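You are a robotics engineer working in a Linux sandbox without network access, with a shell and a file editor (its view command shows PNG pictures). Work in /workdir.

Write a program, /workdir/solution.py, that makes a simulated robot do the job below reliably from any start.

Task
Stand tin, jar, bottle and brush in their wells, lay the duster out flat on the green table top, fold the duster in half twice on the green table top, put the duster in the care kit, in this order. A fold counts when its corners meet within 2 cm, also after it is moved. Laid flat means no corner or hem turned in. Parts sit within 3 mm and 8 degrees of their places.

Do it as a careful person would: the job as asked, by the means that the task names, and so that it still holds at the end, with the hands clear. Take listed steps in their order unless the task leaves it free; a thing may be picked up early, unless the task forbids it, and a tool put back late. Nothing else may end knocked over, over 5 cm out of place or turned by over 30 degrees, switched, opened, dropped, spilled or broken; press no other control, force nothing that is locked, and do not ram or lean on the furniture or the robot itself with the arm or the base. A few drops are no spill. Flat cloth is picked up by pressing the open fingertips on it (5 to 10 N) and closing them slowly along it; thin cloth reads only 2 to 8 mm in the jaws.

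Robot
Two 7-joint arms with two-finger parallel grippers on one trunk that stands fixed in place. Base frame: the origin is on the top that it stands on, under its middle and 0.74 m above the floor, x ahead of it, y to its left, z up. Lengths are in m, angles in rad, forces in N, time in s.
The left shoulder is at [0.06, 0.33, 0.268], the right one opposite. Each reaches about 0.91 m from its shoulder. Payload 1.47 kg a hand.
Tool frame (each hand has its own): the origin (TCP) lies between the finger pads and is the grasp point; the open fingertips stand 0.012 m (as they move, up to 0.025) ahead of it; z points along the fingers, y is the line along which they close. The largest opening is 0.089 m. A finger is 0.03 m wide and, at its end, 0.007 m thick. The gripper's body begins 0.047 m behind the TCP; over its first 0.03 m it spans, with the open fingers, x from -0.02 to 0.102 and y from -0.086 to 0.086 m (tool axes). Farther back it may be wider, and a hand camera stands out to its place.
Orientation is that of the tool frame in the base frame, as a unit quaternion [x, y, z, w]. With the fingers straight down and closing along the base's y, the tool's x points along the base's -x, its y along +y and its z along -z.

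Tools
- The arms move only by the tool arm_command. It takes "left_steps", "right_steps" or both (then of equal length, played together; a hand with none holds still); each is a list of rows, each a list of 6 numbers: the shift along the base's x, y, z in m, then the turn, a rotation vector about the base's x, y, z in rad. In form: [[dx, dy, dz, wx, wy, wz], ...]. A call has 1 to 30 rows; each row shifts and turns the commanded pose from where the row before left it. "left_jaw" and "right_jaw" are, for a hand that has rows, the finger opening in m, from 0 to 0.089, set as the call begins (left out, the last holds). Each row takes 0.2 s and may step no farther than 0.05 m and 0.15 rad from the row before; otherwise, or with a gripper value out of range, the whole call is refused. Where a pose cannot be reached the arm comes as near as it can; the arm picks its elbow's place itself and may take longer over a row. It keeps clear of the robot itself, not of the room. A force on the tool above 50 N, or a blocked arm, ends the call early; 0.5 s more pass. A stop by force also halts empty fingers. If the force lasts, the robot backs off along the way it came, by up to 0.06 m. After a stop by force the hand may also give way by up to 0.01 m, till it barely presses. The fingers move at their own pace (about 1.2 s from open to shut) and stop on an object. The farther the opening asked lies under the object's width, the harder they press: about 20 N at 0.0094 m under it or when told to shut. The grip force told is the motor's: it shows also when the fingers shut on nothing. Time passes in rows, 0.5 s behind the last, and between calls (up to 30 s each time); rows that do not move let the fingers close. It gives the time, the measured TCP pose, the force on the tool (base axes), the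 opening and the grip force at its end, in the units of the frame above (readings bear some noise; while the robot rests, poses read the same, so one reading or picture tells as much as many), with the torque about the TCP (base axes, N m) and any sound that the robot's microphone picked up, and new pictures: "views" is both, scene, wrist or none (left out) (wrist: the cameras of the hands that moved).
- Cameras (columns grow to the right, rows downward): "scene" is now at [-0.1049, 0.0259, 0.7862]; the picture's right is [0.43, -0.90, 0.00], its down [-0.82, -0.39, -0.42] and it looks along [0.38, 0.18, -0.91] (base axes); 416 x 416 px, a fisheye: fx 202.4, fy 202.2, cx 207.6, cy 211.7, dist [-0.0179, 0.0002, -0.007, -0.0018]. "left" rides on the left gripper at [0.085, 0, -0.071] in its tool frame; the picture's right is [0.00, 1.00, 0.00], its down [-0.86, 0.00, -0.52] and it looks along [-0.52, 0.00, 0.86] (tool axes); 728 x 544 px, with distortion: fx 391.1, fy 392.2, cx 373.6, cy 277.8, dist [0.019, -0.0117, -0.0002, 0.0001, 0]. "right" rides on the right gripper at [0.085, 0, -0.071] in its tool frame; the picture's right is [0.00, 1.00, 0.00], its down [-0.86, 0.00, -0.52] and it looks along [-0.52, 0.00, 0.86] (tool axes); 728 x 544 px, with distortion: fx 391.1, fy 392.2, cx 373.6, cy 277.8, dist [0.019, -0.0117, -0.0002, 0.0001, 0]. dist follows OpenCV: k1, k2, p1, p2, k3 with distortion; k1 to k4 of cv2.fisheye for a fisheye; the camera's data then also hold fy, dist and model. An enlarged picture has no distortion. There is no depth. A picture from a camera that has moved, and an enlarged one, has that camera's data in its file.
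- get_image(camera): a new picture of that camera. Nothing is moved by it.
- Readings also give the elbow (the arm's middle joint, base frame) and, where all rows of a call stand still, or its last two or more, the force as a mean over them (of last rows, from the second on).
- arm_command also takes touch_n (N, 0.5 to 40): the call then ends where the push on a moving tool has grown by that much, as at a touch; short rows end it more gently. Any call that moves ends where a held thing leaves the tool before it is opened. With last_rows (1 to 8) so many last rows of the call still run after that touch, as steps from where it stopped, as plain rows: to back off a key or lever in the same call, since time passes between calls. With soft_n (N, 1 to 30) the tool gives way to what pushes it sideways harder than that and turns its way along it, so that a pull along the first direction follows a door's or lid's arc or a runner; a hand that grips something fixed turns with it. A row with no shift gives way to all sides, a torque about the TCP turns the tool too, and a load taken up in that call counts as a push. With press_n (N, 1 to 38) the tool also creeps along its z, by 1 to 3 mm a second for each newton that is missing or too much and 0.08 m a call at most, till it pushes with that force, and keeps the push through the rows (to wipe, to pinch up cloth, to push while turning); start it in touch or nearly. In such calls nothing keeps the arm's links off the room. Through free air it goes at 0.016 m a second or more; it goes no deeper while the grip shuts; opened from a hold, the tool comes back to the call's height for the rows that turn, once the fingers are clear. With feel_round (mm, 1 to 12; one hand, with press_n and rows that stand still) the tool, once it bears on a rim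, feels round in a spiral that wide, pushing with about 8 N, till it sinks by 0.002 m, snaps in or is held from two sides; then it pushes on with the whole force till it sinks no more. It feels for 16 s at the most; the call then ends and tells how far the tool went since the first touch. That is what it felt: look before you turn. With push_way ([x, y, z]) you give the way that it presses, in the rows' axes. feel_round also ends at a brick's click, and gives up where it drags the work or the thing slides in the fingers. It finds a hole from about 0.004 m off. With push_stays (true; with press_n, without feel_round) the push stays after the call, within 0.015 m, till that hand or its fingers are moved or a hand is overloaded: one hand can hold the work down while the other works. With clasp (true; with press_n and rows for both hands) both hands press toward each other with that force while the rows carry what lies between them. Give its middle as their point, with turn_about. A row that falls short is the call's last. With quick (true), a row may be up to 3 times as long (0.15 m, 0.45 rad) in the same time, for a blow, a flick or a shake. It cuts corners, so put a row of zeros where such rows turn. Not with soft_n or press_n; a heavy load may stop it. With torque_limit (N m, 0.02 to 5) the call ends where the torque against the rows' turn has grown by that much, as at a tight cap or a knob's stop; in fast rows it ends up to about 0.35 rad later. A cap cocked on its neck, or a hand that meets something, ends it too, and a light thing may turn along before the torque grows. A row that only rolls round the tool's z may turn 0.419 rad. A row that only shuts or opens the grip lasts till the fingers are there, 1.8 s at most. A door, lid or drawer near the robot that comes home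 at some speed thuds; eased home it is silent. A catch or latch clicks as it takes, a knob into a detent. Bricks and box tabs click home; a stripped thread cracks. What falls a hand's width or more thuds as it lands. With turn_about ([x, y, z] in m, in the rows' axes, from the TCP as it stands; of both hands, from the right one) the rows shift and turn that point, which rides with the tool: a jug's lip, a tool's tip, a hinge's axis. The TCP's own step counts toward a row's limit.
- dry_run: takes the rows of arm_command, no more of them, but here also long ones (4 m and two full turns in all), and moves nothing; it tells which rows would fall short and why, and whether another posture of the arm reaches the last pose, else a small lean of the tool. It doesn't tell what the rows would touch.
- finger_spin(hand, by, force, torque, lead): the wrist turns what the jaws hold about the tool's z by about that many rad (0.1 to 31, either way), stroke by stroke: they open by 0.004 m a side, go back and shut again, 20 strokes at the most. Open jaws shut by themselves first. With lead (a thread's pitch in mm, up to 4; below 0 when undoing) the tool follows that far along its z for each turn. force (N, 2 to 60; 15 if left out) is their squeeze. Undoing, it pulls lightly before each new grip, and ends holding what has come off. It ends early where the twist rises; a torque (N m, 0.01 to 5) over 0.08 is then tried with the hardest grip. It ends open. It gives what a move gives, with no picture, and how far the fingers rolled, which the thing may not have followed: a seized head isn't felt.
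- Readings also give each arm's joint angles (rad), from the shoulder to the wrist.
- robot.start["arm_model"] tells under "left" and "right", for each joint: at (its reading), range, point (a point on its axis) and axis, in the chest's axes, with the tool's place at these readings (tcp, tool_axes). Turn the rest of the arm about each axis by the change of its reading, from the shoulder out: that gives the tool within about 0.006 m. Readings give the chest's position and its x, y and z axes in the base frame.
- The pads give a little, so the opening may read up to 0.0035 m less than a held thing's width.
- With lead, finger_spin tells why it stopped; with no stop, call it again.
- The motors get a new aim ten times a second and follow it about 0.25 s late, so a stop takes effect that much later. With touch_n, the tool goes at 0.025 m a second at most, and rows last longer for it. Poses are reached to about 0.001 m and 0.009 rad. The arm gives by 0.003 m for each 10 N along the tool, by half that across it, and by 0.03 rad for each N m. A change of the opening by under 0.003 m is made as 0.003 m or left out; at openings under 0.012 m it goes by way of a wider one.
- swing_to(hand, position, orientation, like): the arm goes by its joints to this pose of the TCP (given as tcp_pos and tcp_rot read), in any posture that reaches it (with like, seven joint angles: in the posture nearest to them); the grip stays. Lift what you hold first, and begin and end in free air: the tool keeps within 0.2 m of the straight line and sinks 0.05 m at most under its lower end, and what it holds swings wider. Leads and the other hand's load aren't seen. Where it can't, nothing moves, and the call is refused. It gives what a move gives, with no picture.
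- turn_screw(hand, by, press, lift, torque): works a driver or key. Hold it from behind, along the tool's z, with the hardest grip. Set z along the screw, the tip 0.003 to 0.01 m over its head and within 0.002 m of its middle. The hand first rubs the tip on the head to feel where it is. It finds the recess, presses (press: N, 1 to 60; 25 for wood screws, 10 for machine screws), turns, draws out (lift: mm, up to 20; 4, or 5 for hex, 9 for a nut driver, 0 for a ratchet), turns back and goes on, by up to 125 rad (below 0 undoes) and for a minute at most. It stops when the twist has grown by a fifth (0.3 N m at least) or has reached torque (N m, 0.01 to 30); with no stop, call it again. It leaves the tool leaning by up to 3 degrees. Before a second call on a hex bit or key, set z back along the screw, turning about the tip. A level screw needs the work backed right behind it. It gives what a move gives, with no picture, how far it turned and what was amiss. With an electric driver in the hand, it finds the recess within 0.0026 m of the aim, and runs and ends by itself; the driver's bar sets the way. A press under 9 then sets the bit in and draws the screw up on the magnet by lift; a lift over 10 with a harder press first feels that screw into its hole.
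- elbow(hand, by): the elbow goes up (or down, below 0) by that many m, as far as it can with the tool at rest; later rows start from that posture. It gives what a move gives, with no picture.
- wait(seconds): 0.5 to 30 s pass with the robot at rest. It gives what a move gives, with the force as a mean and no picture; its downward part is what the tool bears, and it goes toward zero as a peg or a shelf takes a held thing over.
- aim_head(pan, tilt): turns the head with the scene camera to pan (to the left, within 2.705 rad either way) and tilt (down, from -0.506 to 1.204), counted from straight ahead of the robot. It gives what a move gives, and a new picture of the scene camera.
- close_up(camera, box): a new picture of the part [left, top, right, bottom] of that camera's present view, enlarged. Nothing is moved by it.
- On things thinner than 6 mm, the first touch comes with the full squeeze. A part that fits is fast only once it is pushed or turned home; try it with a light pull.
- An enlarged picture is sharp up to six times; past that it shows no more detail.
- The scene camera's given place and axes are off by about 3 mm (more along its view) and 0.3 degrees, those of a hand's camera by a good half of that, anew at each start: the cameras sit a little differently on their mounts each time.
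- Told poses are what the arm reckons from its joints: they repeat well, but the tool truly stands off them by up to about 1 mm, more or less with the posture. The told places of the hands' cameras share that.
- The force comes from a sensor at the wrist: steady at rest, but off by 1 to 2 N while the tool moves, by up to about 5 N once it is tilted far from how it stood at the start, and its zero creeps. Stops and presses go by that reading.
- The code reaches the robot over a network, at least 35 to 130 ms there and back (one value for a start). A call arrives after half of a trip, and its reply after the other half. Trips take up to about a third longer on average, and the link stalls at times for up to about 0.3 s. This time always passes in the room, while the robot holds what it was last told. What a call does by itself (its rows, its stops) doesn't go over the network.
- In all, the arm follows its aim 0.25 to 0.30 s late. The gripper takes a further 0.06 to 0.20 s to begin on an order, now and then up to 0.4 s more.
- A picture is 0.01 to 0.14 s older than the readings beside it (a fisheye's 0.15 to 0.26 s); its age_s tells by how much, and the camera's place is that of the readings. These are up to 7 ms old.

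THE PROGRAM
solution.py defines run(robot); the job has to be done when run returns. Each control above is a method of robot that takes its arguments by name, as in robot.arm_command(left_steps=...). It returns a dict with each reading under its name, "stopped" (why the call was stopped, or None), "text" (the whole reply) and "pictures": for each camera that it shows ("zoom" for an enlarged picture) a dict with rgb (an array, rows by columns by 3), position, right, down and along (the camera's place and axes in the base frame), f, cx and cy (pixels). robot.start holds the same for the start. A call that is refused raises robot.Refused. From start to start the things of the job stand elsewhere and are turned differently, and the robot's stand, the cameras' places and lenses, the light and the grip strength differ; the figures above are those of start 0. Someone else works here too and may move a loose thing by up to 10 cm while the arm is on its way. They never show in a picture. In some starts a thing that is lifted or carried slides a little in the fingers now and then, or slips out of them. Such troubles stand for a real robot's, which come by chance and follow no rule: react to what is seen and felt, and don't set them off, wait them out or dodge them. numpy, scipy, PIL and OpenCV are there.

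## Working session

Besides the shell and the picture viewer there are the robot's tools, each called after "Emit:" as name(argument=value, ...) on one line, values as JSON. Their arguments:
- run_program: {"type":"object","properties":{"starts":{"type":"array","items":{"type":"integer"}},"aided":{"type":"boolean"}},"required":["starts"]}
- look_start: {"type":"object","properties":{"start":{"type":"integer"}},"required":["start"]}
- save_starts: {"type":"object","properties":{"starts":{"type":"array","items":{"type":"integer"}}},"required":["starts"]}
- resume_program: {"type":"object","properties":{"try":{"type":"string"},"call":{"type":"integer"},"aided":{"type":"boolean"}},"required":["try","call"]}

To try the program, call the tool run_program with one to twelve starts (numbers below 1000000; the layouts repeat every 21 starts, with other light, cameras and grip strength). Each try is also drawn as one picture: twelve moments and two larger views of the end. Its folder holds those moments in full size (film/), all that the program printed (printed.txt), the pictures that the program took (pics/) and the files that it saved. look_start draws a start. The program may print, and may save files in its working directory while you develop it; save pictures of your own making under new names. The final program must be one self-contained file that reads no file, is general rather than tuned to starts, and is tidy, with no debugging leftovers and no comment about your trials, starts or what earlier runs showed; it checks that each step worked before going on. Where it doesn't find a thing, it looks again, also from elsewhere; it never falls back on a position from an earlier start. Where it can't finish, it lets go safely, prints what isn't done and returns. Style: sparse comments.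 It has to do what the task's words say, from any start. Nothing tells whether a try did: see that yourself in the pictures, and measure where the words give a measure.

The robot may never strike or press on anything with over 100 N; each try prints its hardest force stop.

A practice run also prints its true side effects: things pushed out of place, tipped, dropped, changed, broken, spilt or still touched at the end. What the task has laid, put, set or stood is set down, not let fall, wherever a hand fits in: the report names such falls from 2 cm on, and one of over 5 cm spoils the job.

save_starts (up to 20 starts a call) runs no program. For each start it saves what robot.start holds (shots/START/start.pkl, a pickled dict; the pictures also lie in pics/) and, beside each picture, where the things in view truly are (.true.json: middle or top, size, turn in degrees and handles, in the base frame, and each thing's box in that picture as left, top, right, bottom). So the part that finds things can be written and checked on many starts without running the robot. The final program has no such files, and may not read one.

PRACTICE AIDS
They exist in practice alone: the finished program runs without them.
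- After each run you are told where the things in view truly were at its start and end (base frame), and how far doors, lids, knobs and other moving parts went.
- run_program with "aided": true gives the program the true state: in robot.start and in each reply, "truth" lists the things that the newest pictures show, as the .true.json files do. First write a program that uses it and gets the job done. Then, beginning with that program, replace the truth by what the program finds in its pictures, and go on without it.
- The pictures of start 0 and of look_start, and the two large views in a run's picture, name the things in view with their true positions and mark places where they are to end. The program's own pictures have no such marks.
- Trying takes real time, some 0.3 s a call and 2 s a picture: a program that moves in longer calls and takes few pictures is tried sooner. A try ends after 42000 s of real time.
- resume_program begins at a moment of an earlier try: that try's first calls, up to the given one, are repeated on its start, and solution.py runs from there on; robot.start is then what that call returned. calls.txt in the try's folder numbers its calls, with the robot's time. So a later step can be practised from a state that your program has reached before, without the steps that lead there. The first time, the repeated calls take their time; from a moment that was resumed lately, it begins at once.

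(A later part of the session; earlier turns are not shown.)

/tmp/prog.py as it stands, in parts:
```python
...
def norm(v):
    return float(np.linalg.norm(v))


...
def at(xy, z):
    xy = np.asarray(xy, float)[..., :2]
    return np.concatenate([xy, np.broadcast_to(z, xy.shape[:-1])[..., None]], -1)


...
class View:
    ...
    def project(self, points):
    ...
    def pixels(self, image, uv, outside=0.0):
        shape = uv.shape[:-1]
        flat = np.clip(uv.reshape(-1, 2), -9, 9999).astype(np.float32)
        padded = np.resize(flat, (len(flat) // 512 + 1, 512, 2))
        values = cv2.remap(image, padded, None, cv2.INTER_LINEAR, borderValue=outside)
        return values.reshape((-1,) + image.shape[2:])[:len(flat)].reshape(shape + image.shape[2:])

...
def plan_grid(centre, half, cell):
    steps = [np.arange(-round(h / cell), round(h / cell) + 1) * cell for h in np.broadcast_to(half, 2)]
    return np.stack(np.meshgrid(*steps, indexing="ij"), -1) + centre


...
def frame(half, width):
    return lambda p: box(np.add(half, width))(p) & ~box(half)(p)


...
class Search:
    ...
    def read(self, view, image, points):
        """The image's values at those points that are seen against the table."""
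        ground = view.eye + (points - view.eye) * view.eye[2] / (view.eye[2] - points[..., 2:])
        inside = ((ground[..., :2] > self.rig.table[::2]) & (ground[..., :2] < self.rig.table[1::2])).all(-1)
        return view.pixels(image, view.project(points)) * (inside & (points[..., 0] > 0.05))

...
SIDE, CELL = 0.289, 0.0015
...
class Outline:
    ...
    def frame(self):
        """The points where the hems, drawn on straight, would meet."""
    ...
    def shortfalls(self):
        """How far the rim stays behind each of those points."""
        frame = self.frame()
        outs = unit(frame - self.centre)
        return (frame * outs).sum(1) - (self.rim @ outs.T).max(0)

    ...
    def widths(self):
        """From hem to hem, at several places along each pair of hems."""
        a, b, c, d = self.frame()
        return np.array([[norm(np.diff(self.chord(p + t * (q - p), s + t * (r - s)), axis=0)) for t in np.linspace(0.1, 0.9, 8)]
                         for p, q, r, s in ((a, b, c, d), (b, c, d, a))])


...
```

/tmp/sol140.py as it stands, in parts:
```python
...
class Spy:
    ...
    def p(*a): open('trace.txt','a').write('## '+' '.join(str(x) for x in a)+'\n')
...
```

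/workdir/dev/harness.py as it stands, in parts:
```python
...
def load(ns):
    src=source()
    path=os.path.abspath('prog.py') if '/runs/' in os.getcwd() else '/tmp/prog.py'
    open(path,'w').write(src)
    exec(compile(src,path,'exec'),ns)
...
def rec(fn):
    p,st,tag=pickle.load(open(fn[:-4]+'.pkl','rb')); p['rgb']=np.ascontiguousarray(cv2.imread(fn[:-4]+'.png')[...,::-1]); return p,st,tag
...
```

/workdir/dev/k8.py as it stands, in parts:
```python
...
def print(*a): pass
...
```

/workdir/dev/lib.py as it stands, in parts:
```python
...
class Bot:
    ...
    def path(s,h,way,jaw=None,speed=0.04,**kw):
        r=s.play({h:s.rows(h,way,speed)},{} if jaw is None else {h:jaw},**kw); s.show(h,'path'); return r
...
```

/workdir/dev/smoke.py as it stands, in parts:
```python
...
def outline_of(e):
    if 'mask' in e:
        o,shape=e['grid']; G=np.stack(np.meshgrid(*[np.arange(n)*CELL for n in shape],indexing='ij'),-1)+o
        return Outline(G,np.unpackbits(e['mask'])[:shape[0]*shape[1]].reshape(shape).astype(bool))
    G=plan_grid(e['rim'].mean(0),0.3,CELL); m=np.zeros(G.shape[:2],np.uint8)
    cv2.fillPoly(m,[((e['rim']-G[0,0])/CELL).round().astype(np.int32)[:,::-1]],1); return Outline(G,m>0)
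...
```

View /workdir/viz/m.png

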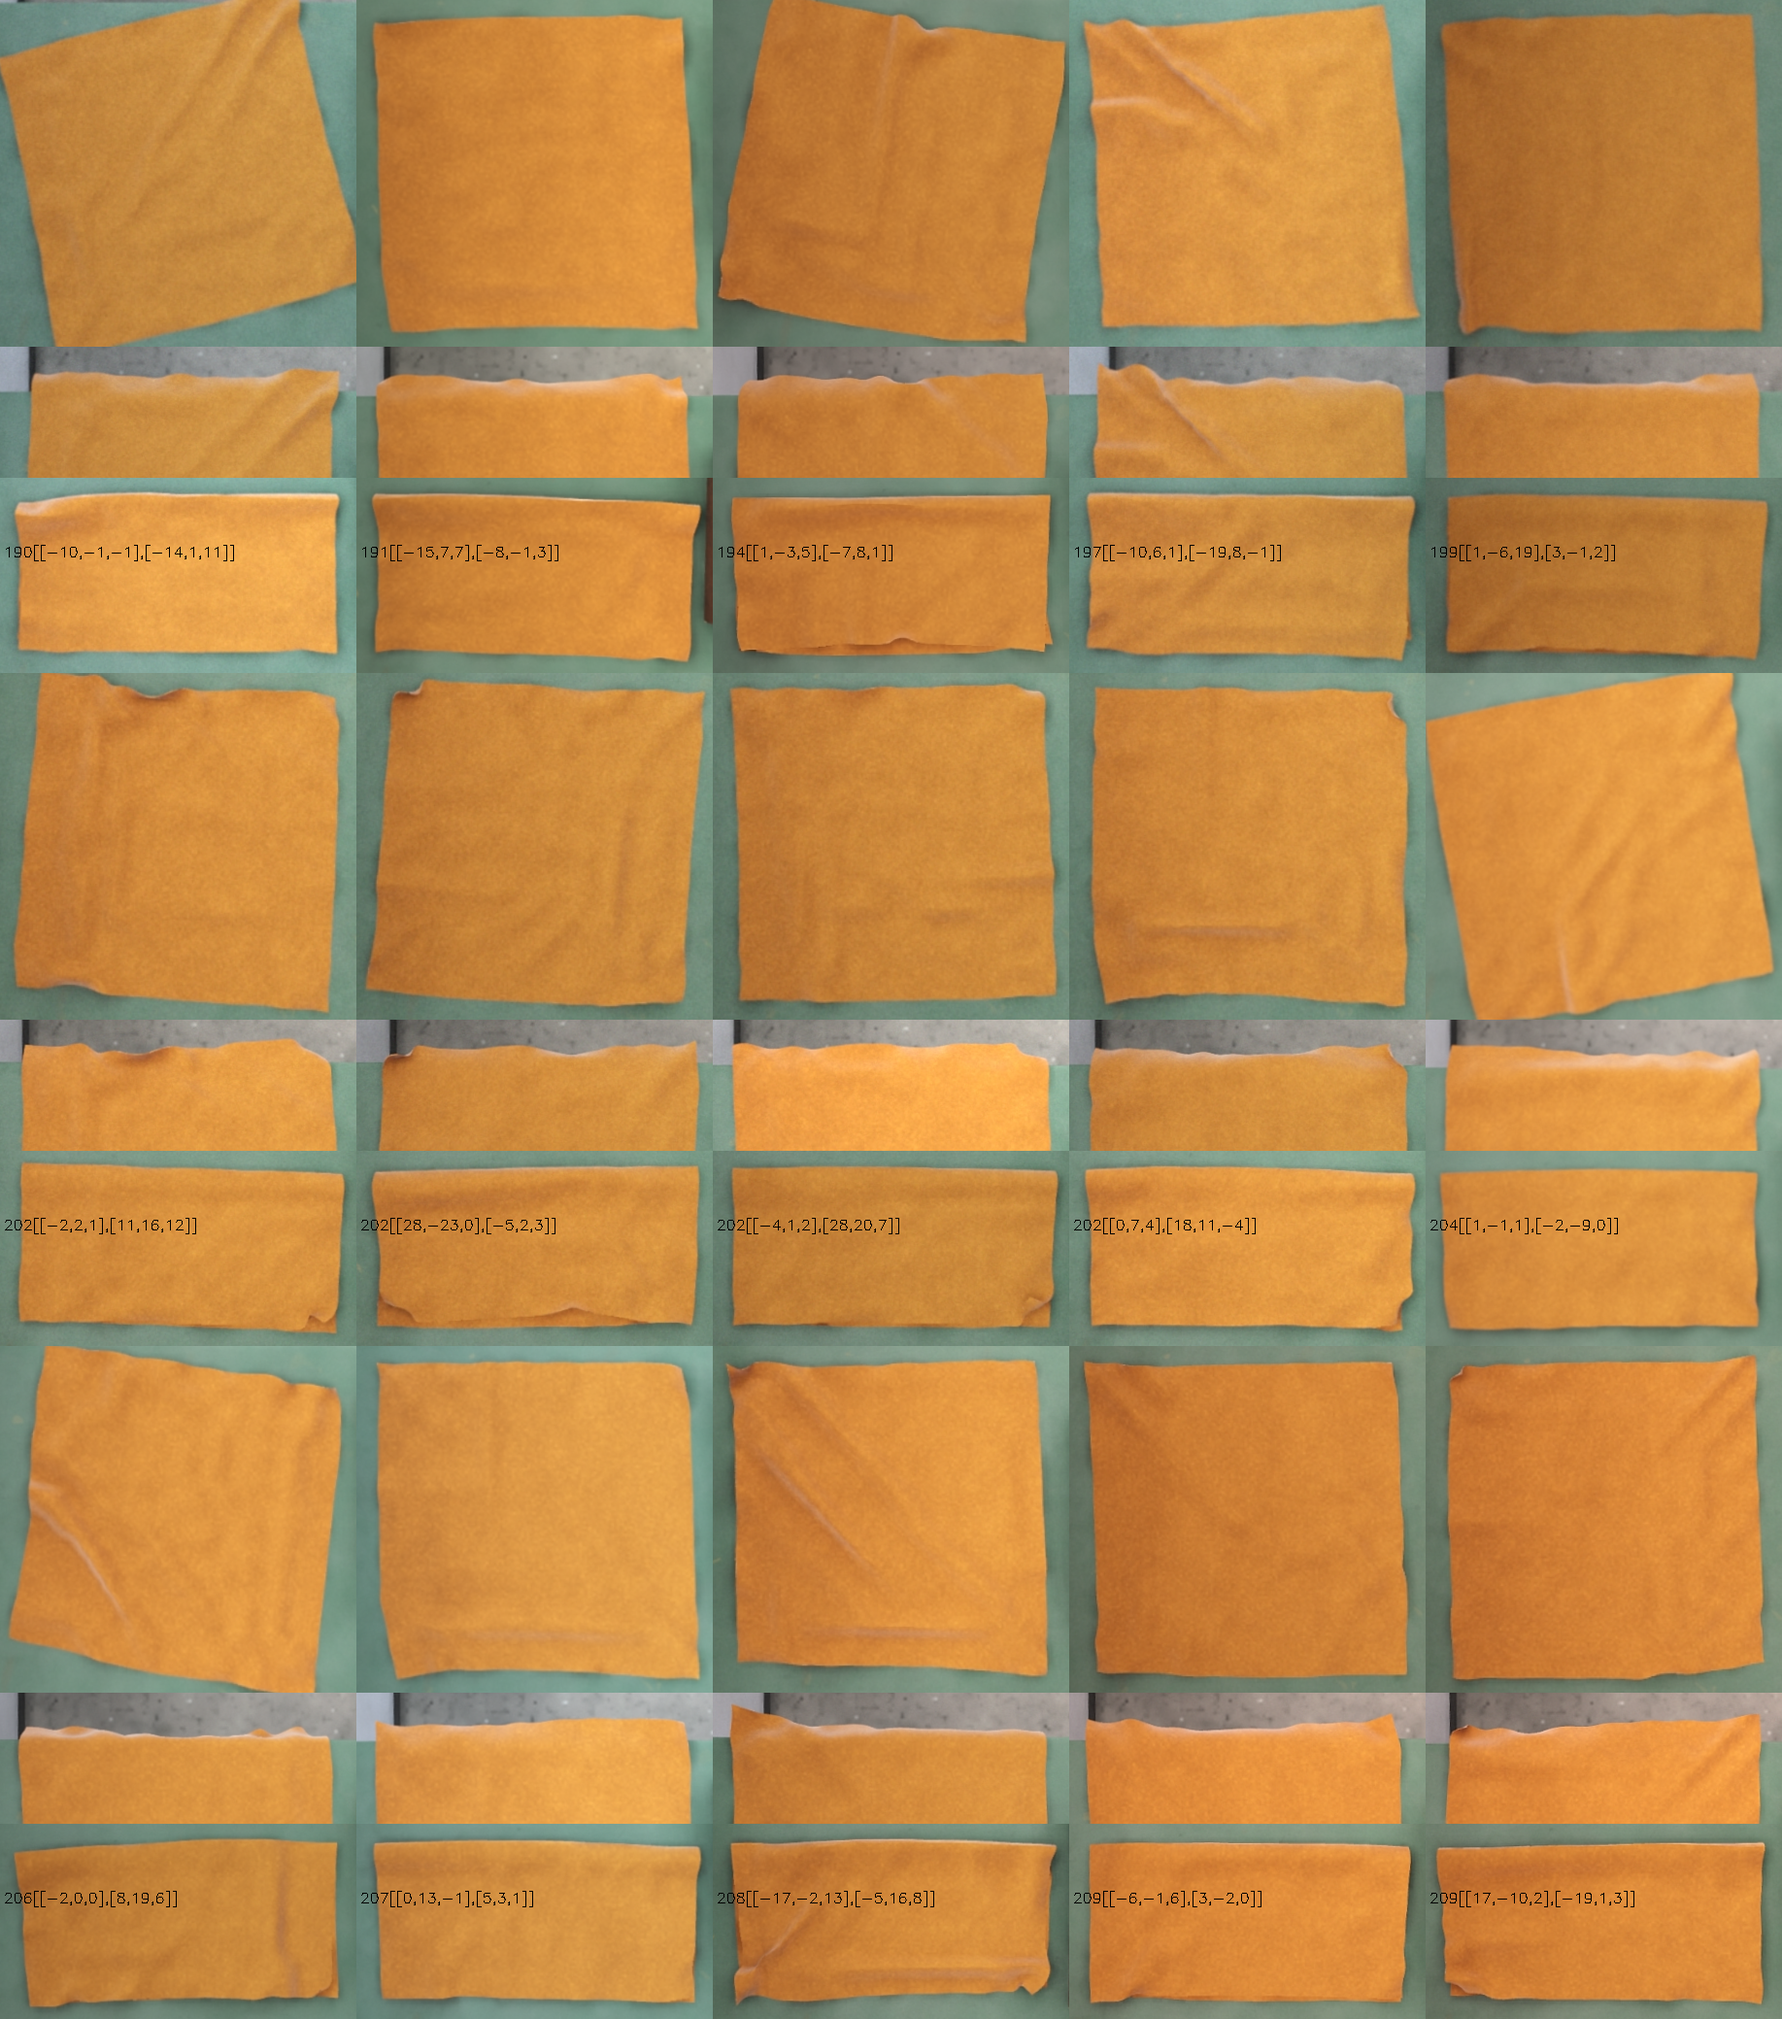

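```bash
cd /workdir && cat > dev/td.py <<'EOF'
exec(open('/workdir/dev/smoke.py').read().split("if __name__")[0])
for pat in sys.argv[1:]:
  for d in sorted(glob.glob('/workdir/runs/'+pat+'_*')):
    L=pickle.load(open(d+'/log.pkl','rb')) if os.path.exists(d+'/log.pkl') else []; skip=False
    for k,e in enumerate(L):
        if e['area']<0.86*SIDE**2: skip=False; continue
        if skip: continue
        o=outline_of(e); C=np.array(e['truth']['own_corners']); F=o.frame(); S=o.shortfalls(); I=cdist(C[:,:2],F).argmin(1)
        pos=lambda p:'nf'[int(p[0]>o.centre[0])]+'rl'[int(p[1]>o.centre[1])]
        print(d[-3:],f"{e['n']:4d} {o.share:.2f} w{o.widths().min()*1000:.0f}",' | '.join(f"{pos(F[j])} s{S[j]*1000:3.0f} d{norm(F[j]-c[:2])*1000:3.0f} z{c[2]*1000:2.0f}" for c,j in zip(C,I)),e.get('stage',''),e['note'][:40]); skip=e.get('stage')=='flat'
EOF
python dev/td.py 141 140
```

```text
190  439 0.92 w254 nr s 11 d 12 z 7 | nl s  3 d  1 z 1 | fl s -2 d  6 z 1 | fr s  5 d 28 z10   wipe squa
190  462 0.90 w257 fr s  5 d  5 z 5 | nr s  2 d  1 z 4 | nl s-16 d 18 z 4 | fl s  5 d  1 z 1   wipe squa
190  490 0.99 w280 nl s  3 d  2 z 6 | fl s  1 d  3 z 3 | fr s  1 d  8 z 2 | nr s  6 d  5 z 1 flat  fold
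191  303 1.01 w287 nr s  3 d  3 z 7 | fr s  1 d  3 z 7 | fl s  2 d  1 z 1 | nl s  6 d  8 z 1 flat  fold
191  819 1.00 w284 fl s  2 d  3 z 6 | nl s  8 d 14 z12 | nr s  8 d  5 z 1 | fr s  9 d  7 z 1   wipe squa
191  844 1.00 w285 fl s  3 d  3 z 5 | nl s  9 d 15 z11 | nr s  8 d  5 z 1 | fr s  7 d  3 z 1   wipe squa
191  873 0.88 w225 nr s -6 d 28 z 4 | fr s  9 d 10 z12 | fl s  7 d  5 z 1 | nl s 10 d  9 z 1   wipe squa
191  901 0.97 w267 fr s  2 d  2 z 7 | fl s  7 d 10 z10 | nl s  9 d  9 z 1 | nr s  9 d  6 z 1   wipe squa
191  927 0.94 w265 fl s -1 d  5 z 7 | nl s 10 d 15 z10 | nr s  6 d  4 z 1 | fr s  8 d  5 z 1  
194  404 0.98 w280 nl s  0 d 10 z15 | fl s  3 d  9 z20 | fr s  5 d  5 z 1 | nr s 12 d 10 z 2   wipe squa
194  430 0.99 w281 nr s -0 d  6 z15 | nl s  4 d  9 z19 | fl s  4 d  3 z 1 | fr s  7 d  7 z 3 flat  fold
197  414 1.00 w282 nl s  1 d  8 z 5 | nr s  1 d  5 z 6 | fr s -0 d  3 z 2 | fl s  9 d 12 z 8   wipe squa
197  441 0.92 w239 fl s  2 d  4 z 3 | nl s  3 d  6 z 6 | nr s-13 d 26 z 2 | fr s  9 d 10 z 8   wipe squa
197  581 0.93 w210 nr s -2 d 43 z 7 | fr s  5 d  4 z 3 | fl s -1 d  2 z 8 | nl s 22 d 79 z 3   wipe squa
197  794 0.96 w271 nl s  5 d 15 z 1 | nr s 10 d  7 z 1 | fr s -2 d  4 z 7 | fl s  0 d  2 z 8   wipe squa
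197  824 0.93 w238 fr s  1 d  4 z 6 | fl s  5 d  5 z 1 | nl s -9 d 17 z 7 | nr s  1 d  0 z 8   wipe squa
197  854 0.97 w278 nr s -0 d  6 z 6 | fr s  3 d  2 z 1 | fl s -4 d  5 z 8 | nl s  1 d  2 z 8 flat  fold
199  364 0.94 w261 fr s  1 d  4 z 3 | nr s -2 d  6 z 1 | nl s 13 d 19 z 1 | fl s  4 d 31 z 1   wipe squa
199  393 1.01 w281 nr s  2 d  1 z 3 | nl s -1 d  4 z 1 | fl s  3 d  4 z 1 | fr s  4 d  0 z 1 flat  fold
202  251 0.88 w252 nr s  6 d  8 z 1 | nl s 23 d 40 z 1 | fl s  1 d  7 z 4 | fr s  1 d 33 z 1   wipe squa
202  270 0.97 w273 nr s  7 d  8 z 1 | nl s 21 d 40 z 1 | fl s  1 d  3 z 4 | fr s -0 d  6 z 3   wipe squa
202  299 0.99 w279 fl s  7 d  7 z 1 | fr s  8 d  6 z 1 | nr s  0 d  4 z 3 | nl s -2 d 15 z 3 flat  fold
202  470 1.00 w284 nr s  7 d  4 z 5 | fr s 10 d 21 z17 | fl s  0 d  5 z 1 | nl s  7 d 10 z 1   wipe squa
202  491 0.99 w284 nr s  8 d  4 z 5 | fr s  9 d 21 z17 | fl s -1 d  5 z 1 | nl s  5 d 10 z 1   wipe squa
202  517 1.01 w286 fr s  3 d  2 z 5 | fl s 11 d 27 z17 | nl s  0 d  2 z 1 | nr s  4 d  5 z 1 flat  fold
202  658 1.00 w284 nl s  1 d  5 z 1 | fl s  9 d 24 z 1 | fr s  0 d  4 z 1 | nr s  3 d  0 z 7   wipe squa
202  682 1.01 w286 fl s  2 d  4 z 1 | fr s  6 d  8 z 1 | nr s  1 d  6 z 1 | nl s  2 d  7 z10 flat  fold
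202  998 0.99 w279 nr s  7 d  5 z 7 | fr s 12 d 23 z15 | fl s -0 d  3 z 2 | nl s  4 d 11 z 5   wipe squa
202 1018 0.99 w281 nr s  6 d  3 z 7 | fr s 11 d 23 z15 | fl s  0 d  4 z 1 | nl s  4 d 13 z 5 flat  fold
204  404 0.92 w247 fl s  1 d 47 z 1 | nl s 15 d 18 z 5 | nr s  6 d  3 z 1 | fr s  3 d  2 z 7   wipe squa
204  428 1.01 w285 fr s -3 d  4 z 7 | fl s  4 d  3 z 4 | nl s  2 d  7 z 1 | nr s  3 d  4 z 8 flat  fold
206  360 0.86 w254 fr s  4 d  2 z 4 | nr s 14 d 11 z 1 | nl s  1 d 10 z14 | fl s  1 d 30 z 2   wipe squa
206  385 0.98 w282 nr s  5 d  4 z 4 | nl s 10 d 10 z 1 | fl s -1 d  2 z11 | fr s  1 d  3 z 1   wipe squa
206  417 0.97 w278 fl s  4 d  4 z 2 | fr s  8 d  9 z 1 | nr s  0 d  2 z 8 | nl s  0 d  5 z 1 flat  fold
207  275 0.93 w232 nr s 10 d 11 z 7 | fr s -0 d  7 z 1 | fl s  3 d  1 z 1 | nl s 28 d 53 z 9   wipe squa
207  298 0.89 w243 fr s  4 d  4 z 5 | fl s  7 d  5 z 1 | nl s-20 d 54 z 1 | nr s 32 d 58 z 9   wipe squa
207  322 0.92 w266 nr s  3 d  4 z 8 | fr s  8 d  6 z 1 | fl s  7 d  5 z 1 | nl s 30 d 55 z 8   wipe squa
207  355 0.93 w259 fl s  1 d  4 z10 | nl s  6 d  6 z 1 | nr s-22 d 39 z 1 | fr s 31 d 56 z 7   bend x squa
207  410 0.99 w274 nl s  3 d  5 z 9 | nr s -4 d 14 z 1 | fr s  3 d  2 z 1 | fl s 28 d 48 z15   wipe squa
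207  439 0.98 w275 fl s -0 d  1 z 5 | nl s -3 d 10 z 1 | nr s  8 d  7 z 1 | fr s 27 d 46 z16   wipe squa
207  465 0.89 w237 nl s -0 d  6 z 3 | nr s -1 d 12 z 1 | fr s  7 d  6 z 1 | fl s 25 d 44 z17   bend
207  477 0.91 w237 nl s  1 d  3 z 3 | nr s -1 d 12 z 1 | fr s  6 d  6 z 1 | fl s 23 d 30 z25   bend
207  487 0.92 w247 nl s -0 d  4 z 3 | nr s -1 d 12 z 1 | fr s  6 d  5 z 1 | fl s 23 d 31 z26   N=-76 l0.0 r1.9 l1.9 s200 W
207  555 0.99 w272 fl s -0 d  4 z 5 | nl s -3 d  6 z 8 | nr s  7 d  8 z 5 | fr s 25 d 38 z25   wipe squa
207  574 1.00 w268 fl s -1 d  2 z 5 | nl s  1 d  2 z 1 | nr s  5 d  7 z 5 | fr s 28 d 44 z21   wipe squa
207  600 0.92 w229 nl s -3 d  8 z 3 | nr s  3 d  1 z 1 | fr s  5 d  3 z 5 | fl s 24 d 39 z23   bend
207  612 0.94 w249 nl s -3 d  6 z 3 | nr s  2 d  1 z 1 | fr s  4 d  4 z 5 | fl s  9 d 16 z22   N=-79 l1.6 r1.9 s214 W
207  651 1.00 w285 fl s  0 d  2 z 5 | nl s  2 d  8 z 1 | nr s  3 d  4 z 8 | fr s 10 d 16 z23   wipe squa
207  670 1.01 w285 fl s -1 d  3 z 5 | nl s  2 d  8 z 1 | nr s  3 d  4 z 7 | fr s  9 d 17 z23 flat  fold
208  661 0.90 w257 nl s  3 d 15 z19 | fl s  2 d 27 z 1 | fr s  3 d  2 z 1 | nr s  5 d  4 z 4   wipe squa
208  771 0.92 w269 nl s -1 d  6 z22 | fl s  1 d 15 z 1 | fr s  4 d  2 z 1 | nr s  1 d  4 z 9   wipe squa
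208  799 0.88 w259 fl s -2 d  8 z24 | fr s  5 d  6 z 7 | nr s  8 d  6 z 1 | nl s  0 d  2 z 9   wipe squa
208  883 0.97 w278 fl s  0 d  8 z23 | fr s  4 d  6 z 7 | nr s  1 d  2 z 1 | nl s  5 d  2 z 2 flat  fold
209  259 0.91 w245 fr s  3 d  6 z 5 | nr s  4 d  3 z 7 | nl s  5 d 11 z 3 | fl s -3 d 39 z 1   wipe squa
209  288 1.00 w285 nr s  3 d  5 z 5 | nl s -0 d  2 z 2 | fl s -2 d  3 z 5 | fr s  4 d  9 z17 flat  fold
209  635 0.96 w269 nl s -1 d  9 z 1 | fl s  2 d  3 z 1 | fr s  2 d  2 z 3 | nr s  7 d 17 z12   wipe squa
209  664 1.00 w283 fr s -4 d  7 z 2 | nr s  3 d  1 z 1 | nl s  2 d  1 z 3 | fl s 12 d 20 z13 flat  fold
168  284 0.96 w264 fr s  4 d  7 z 1 | fl s  1 d 17 z 5 | nl s -4 d 10 z 1 | nr s  4 d  4 z 1   wipe squa
168  304 0.98 w279 fr s  2 d  4 z 1 | fl s  2 d  0 z 4 | nl s -4 d  7 z 1 | nr s  5 d  3 z 1 flat  fold
168  713 0.96 w271 nr s  1 d  3 z 9 | nl s  1 d  5 z 1 | fl s  1 d 11 z 1 | fr s -1 d  6 z 1   wipe squa
168  742 1.00 w284 nl s -2 d  1 z 9 | fl s  3 d  2 z 1 | fr s  2 d  1 z 1 | nr s -0 d  4 z 1 flat  fold
168 1089 0.93 w257 fr s -1 d  5 z 6 | nr s 29 d 35 z 1 | nl s -6 d 12 z 1 | fl s -7 d 14 z 6   wipe squa
168 1116 0.99 w274 nl s  1 d  3 z 5 | fl s 17 d 21 z 1 | fr s  1 d  3 z 2 | nr s -8 d 11 z 4   bend
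168 1126 0.99 w271 nl s -1 d  2 z 5 | fl s 25 d 36 z 1 | fr s  1 d  2 z 3 | nr s -9 d 11 z 5   bend
168 1136 1.00 w271 nl s -0 d  2 z 5 | fl s 28 d 41 z 1 | fr s  0 d  2 z 3 | nr s -7 d 10 z 5   wipe squa
168 1166 0.94 w254 fr s  1 d  4 z 6 | nr s 31 d 49 z 7 | nl s -5 d 13 z 1 | fl s -5 d  9 z 2   wipe squa
168 1191 0.91 w266 nr s -9 d 22 z 4 | nl s 31 d 49 z 7 | fl s -2 d 11 z 1 | fr s -2 d  7 z 0  
169  479 0.86 w236 fr s  5 d  8 z10 | fl s -3 d 19 z14 | nl s 22 d 65 z 1 | nr s -2 d  4 z 2   wipe squa
169  507 0.86 w244 nl s  2 d  3 z10 | nr s  2 d  7 z17 | fr s-11 d 19 z 1 | fl s  0 d  2 z 2   wipe squa
169  533 0.95 w257 nr s  2 d  1 z10 | fr s -0 d  6 z16 | fl s  2 d 10 z15 | nl s -7 d 13 z 2   wipe squa
169  561 0.97 w278 fl s -1 d  2 z11 | nl s -1 d  5 z16 | nr s -1 d  5 z 6 | fr s -1 d  3 z 1 flat  fold
171  285 0.99 w284 nr s  1 d  3 z 2 | fr s  7 d 13 z13 | fl s -1 d  5 z 1 | nl s  6 d  5 z 1 flat  fold
171  822 0.87 w228 nr s 10 d 38 z 1 | nl s  6 d 77 z 2 | fl s  4 d  6 z 6 | fr s  4 d 44 z 1   wipe squa
171  848 0.92 w234 fr s  3 d  2 z 6 | nr s  1 d 75 z 2 | nl s  3 d  5 z 6 | fl s 13 d 56 z 1   wipe squa
171  881 0.94 w247 nl s  2 d  1 z 6 | fl s 44 d 95 z 1 | fr s -1 d  4 z 6 | nr s 12 d 58 z 1   wipe squa
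171  907 0.98 w253 fl s  1 d  1 z 5 | fr s  1 d  6 z 1 | nr s  2 d  3 z 4 | nl s 11 d 59 z 1   wipe squa
171  943 0.99 w280 nr s  4 d  2 z 6 | nl s -1 d  5 z 1 | fl s -2 d  2 z 6 | fr s  1 d  2 z 7 flat  fold
172  363 0.87 w229 nl s 14 d 13 z 2 | fl s  7 d  4 z 1 | fr s -1 d  5 z 3 | nr s -6 d 39 z 9   wipe squa
172  391 0.89 w238 fr s  7 d  4 z 3 | nr s  9 d  9 z 1 | nl s -0 d  1 z 2 | fl s -4 d 38 z 7   wipe squa
172  655 1.01 w285 fr s  7 d  5 z 5 | nr s  7 d  6 z 1 | nl s  4 d  5 z 2 | fl s  7 d  8 z 1   wipe squa
172  679 0.99 w284 fl s  6 d  5 z 6 | fr s  5 d  2 z 1 | nr s  1 d  2 z 2 | nl s 15 d 30 z 1   wipe squa
172  705 1.02 w288 nr s  8 d  9 z 5 | nl s  5 d  4 z 1 | fl s  3 d  1 z 2 | fr s  8 d  4 z 1 flat  fold
172 1027 0.93 w242 nr s 10 d 16 z 8 | nl s 34 d 65 z 3 | fl s  2 d  1 z 3 | fr s  4 d 42 z11   wipe squa
172 1050 0.87 w236 fr s  5 d  4 z 6 | nr s 16 d 50 z 5 | nl s-25 d 30 z 9 | fl s  5 d  5 z 1   wipe squa
172 1076 0.97 w263 nl s  5 d  6 z 6 | fl s  6 d  9 z 1 | fr s  2 d  1 z 5 | nr s 13 d 25 z 1   wipe squa
172 1100 1.00 w284 fl s  2 d  2 z 6 | fr s  6 d  4 z 1 | nr s -2 d  4 z 6 | nl s 14 d 28 z 1 flat  fold
173  250 0.98 w275 nr s -0 d  3 z10 | nl s  5 d  5 z 1 | fl s -0 d  5 z 1 | fr s  2 d  1 z 1   x squa
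173  294 0.95 w259 fr s  0 d  1 z 8 | nr s 12 d 29 z 1 | nl s  1 d  2 z 1 | fl s 22 d 50 z 1   wipe squa
173  322 0.98 w275 nr s -1 d  2 z 8 | nl s  6 d  7 z 1 | fl s  2 d  5 z 1 | fr s  7 d  6 z 1   wipe squa
173  353 0.98 w277 fl s -1 d  3 z 6 | fr s  2 d  2 z 1 | nr s  2 d  4 z 1 | nl s 13 d 12 z 1   wipe squa
173  378 1.00 w279 fr s -2 d  4 z 6 | nr s  3 d  3 z 1 | nl s  2 d  3 z 1 | fl s  7 d  6 z 1 flat  fold
174  350 0.95 w266 fl s  3 d  5 z 7 | fr s 29 d 52 z 1 | nr s  1 d  6 z11 | nl s  3 d  6 z 6   wipe squa
174  371 0.97 w279 fl s  1 d  1 z 6 | fr s  8 d  5 z 1 | nr s  1 d  5 z11 | nl s  6 d 10 z 6 flat  fold
174  611 0.95 w257 fr s  3 d  4 z 2 | fl s 13 d 17 z 1 | nl s  2 d  6 z 1 | nr s  6 d 46 z 1   wipe squa
174  644 0.97 w275 nl s  3 d  4 z 2 | nr s 14 d 14 z 1 | fr s  3 d  4 z 1 | fl s -4 d  5 z 1   wipe squa
174  674 0.95 w270 nr s -0 d  6 z 2 | fr s 14 d 16 z 1 | fl s  2 d  5 z 0 | nl s -1 d  4 z 1   wipe squa
174  700 0.97 w275 nl s  3 d  4 z 2 | nr s 14 d 15 z 1 | fr s  3 d  6 z 1 | fl s  1 d  3 z 1   bend
174  710 0.99 w280 nl s  2 d  2 z 2 | nr s 18 d 12 z 1 | fr s  2 d  5 z 1 | fl s  1 d  2 z 1   bend
174  720 1.00 w283 nl s  2 d  2 z 3 | nr s 19 d 31 z 1 | fr s  2 d  5 z 1 | fl s  1 d  2 z 1   squa
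174  779 1.00 w280 fr s  0 d  5 z 3 | fl s 16 d 16 z 1 | nl s  2 d 10 z 1 | nr s  5 d  5 z 4   wipe squa
174  808 1.00 w278 nr s  2 d  2 z 2 | fr s 16 d 14 z 1 | fl s -1 d  5 z 1 | nl s  6 d  7 z 4   bend
174  818 1.00 w280 nr s  1 d  3 z 3 | fr s 20 d 15 z 1 | fl s -1 d  5 z 1 | nl s  4 d  6 z 4   bend
174  828 1.02 w283 nr s  1 d  4 z 3 | fr s 20 d 13 z 1 | fl s -0 d  4 z 1 | nl s  4 d  5 z 4   x squa
174  844 0.91 w252 fl s  1 d  4 z 3 | nl s 23 d 18 z 1 | nr s -2 d  7 z 1 | fr s  5 d  3 z 4   F=19 l2.3 r2.1 s214 
174  880 0.99 w280 fl s  4 d  6 z 1 | nl s 14 d 15 z 1 | nr s -1 d  7 z 1 | fr s -3 d  4 z11   wipe squa
174  908 0.96 w274 nr s  2 d  4 z 1 | fr s 15 d 13 z 1 | fl s -3 d  5 z 1 | nl s -3 d  3 z10   wipe squa
174  932 0.98 w278 nl s  3 d  3 z 1 | nr s 20 d 14 z 1 | fr s -3 d  6 z 1 | fl s -0 d  4 z 2   bend
174  942 1.00 w282 nl s  1 d  2 z 1 | nr s 20 d 11 z 1 | fr s -2 d  6 z 1 | fl s  0 d  4 z 1   bend
174  952 1.00 w282 nl s  1 d  2 z 1 | nr s 21 d 13 z 1 | fr s -2 d  6 z 1 | fl s -0 d  4 z 1   squa
174  998 1.00 w281 fr s  1 d  4 z 1 | fl s 12 d 13 z 1 | nl s -1 d  5 z 1 | nr s  2 d  3 z 5   wipe squa
174 1027 0.97 w278 nr s  1 d  2 z 1 | fr s 13 d 11 z 1 | fl s -1 d  3 z 1 | nl s  4 d  6 z 5 flat  fold
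175  538 0.94 w268 nl s -9 d 11 z10 | nr s -6 d 19 z 1 | fr s  2 d  2 z 6 | fl s 18 d 37 z 1   wipe squa
175  574 0.97 w280 fr s -6 d  8 z10 | fl s -2 d 11 z 1 | nl s -0 d  2 z 7 | nr s 19 d 37 z 1   wipe squa
175  602 0.96 w275 fl s -8 d 10 z10 | nl s -3 d 16 z 1 | nr s  0 d  1 z 7 | fr s  9 d  8 z 1   N=11 l1.5 r2.0 s214 W
175  636 0.93 w239 fl s -5 d  7 z10 | nl s  7 d 33 z 2 | nr s  2 d  2 z 8 | fr s  8 d  9 z 1   wipe squa
175  669 0.97 w274 nr s -7 d 10 z11 | fr s  4 d  5 z 1 | fl s -3 d  4 z 8 | nl s  6 d  3 z 1   wipe squa
175  696 0.98 w279 nl s -5 d  7 z 9 | nr s  1 d 12 z 1 | fr s -3 d  4 z 8 | fl s  7 d  6 z 1 flat  fold
176  490 0.90 w243 fr s  8 d 25 z 1 | fl s  8 d 53 z 1 | nl s  4 d  5 z 8 | nr s  5 d  2 z 1   wipe squa
176  510 0.98 w283 fr s  8 d  8 z 6 | fl s 10 d 23 z10 | nl s  3 d  4 z 8 | nr s  6 d  3 z 1 flat  fold
176  770 0.91 w230 nr s -9 d  9 z 1 | fr s 22 d 69 z 1 | fl s  6 d  7 z 6 | nl s  6 d  6 z 3   wipe squa
176  798 0.87 w229 fr s  1 d  2 z 1 | fl s  8 d 16 z 8 | nl s -1 d 10 z 4 | nr s  7 d  6 z 3   wipe squa
176  826 0.90 w257 nr s  2 d  3 z 1 | fr s  9 d 17 z 8 | fl s  5 d  4 z 4 | nl s  4 d  4 z 3   x squa
176  875 0.86 w225 fl s  2 d  6 z 8 | nl s  9 d 27 z 4 | nr s  0 d  3 z10 | fr s 12 d 12 z 3   wipe squa
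176  906 0.92 w228 nr s -1 d  3 z 6 | fr s  8 d 34 z 1 | fl s -1 d  2 z 8 | nl s  7 d  6 z 4   wipe squa
176  933 0.91 w234 fr s  4 d  2 z 2 | fl s  7 d 16 z 8 | nl s  2 d  4 z 6 | nr s 10 d  8 z 3   wipe squa
177  335 0.96 w253 fl s  2 d  3 z 1 | fr s  8 d  3 z 1 | nr s  8 d 13 z13 | nl s 14 d 63 z 4   wipe squa
177  369 0.88 w236 nr s-25 d 39 z 7 | nl s  9 d  9 z 1 | fl s  8 d 13 z12 | fr s  5 d  2 z 1   wipe squa
177  394 0.92 w265 fr s-14 d 26 z 2 | nr s  7 d  4 z 1 | nl s  9 d 14 z11 | fl s  5 d  5 z 1   wipe squa
177  419 0.98 w270 fl s  1 d  1 z 1 | fr s  5 d  0 z 1 | nr s 11 d 12 z 3 | nl s  6 d  7 z 1   wipe squa
177  446 1.00 w285 nl s  3 d  3 z 1 | fl s  6 d  5 z 1 | fr s  8 d  8 z11 | nr s  5 d  3 z 1 flat  fold
177  920 0.97 w264 fr s -0 d  4 z 7 | fl s 13 d 21 z24 | nl s -1 d  4 z10 | nr s  1 d 26 z 1   wipe squa
177  949 0.90 w259 nr s  4 d  5 z 6 | fr s 12 d 16 z23 | fl s-14 d 27 z 5 | nl s  1 d 31 z 1   wipe squa
177  975 0.91 w261 fr s  4 d  5 z 6 | fl s  7 d 15 z20 | nl s-13 d 31 z 2 | nr s  0 d 27 z 1   wipe squa
177 1009 1.00 w283 nl s  2 d  3 z 5 | nr s  5 d  8 z18 | fr s  3 d  7 z 4 | fl s  8 d 13 z 3 flat  fold
178  337 1.00 w277 nr s  4 d  6 z12 | fr s  7 d 12 z22 | fl s  5 d  4 z 1 | nl s  2 d  4 z 1   wipe squa
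178  374 1.01 w282 fl s -0 d  3 z12 | nl s  5 d 12 z20 | nr s  7 d  5 z 1 | fr s  3 d  1 z 1   wipe squa
178  400 0.98 w281 nl s  4 d  8 z10 | nr s  5 d 12 z21 | fr s  8 d  6 z 1 | fl s  3 d  2 z 1 flat  fold
178  860 0.98 w264 fr s -3 d  4 z 9 | fl s  1 d  2 z 5 | nl s  8 d  8 z 1 | nr s -5 d  4 z 4   wipe squa
178  888 0.91 w255 nl s -1 d  6 z10 | nr s  3 d 11 z 5 | fr s  1 d  7 z 1 | fl s -2 d  4 z 3   wipe squa
178  916 1.01 w284 fr s  0 d  3 z 8 | fl s  1 d  1 z 4 | nl s  3 d  4 z 1 | nr s -4 d  6 z 2 flat  fold
```

```bash
cd /workdir && cat > dev/wp.py <<'EOF'
exec(open('/workdir/dev/smoke.py').read().split("if __name__")[0])
from harness import rec
T=[]
for d in sorted(glob.glob('/workdir/runs/14[01]_*')):
    L=pickle.load(open(d+'/log.pkl','rb')) if os.path.exists(d+'/log.pkl') else []
    for a,b in zip(L,L[1:]):
        if 'wipe' in a['note'] and b['area']<a['area']-0.015*SIDE**2:
            for e in (a,b):
                p=rec(d+'/'+e['pic'])[0]; v=View(p); g=plan_grid(outline_of(e).centre,0.19,0.0017)
                im=np.ascontiguousarray(v.pixels(p['rgb'],v.project(at(g,0.003)))[::-1,::-1]); cv2.putText(im,f"{d[-3:]} {e['n']} {e['area']/SIDE**2:.2f}",(3,12),0,0.4,(255,255,255),1)
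                for k,c in enumerate(e['truth']['own_corners']): cv2.putText(im,str(k),tuple(((g[-1,-1]-c[:2])/0.0017)[::-1].astype(int).tolist()),0,0.35,(0,0,255),1)
                T.append(im)
T+=[T[0]*0]*(-len(T)%8)
cv2.imwrite('/workdir/viz/m.png',np.vstack([np.hstack(T[i:i+8]) for i in range(0,len(T),8)])[...,::-1])
EOF
python dev/wp.py; grep -c wipe_hem runs/14[01]_*/trace.txt | awk -F: '{s+=$2} END {print s}'
```

```text
91
```

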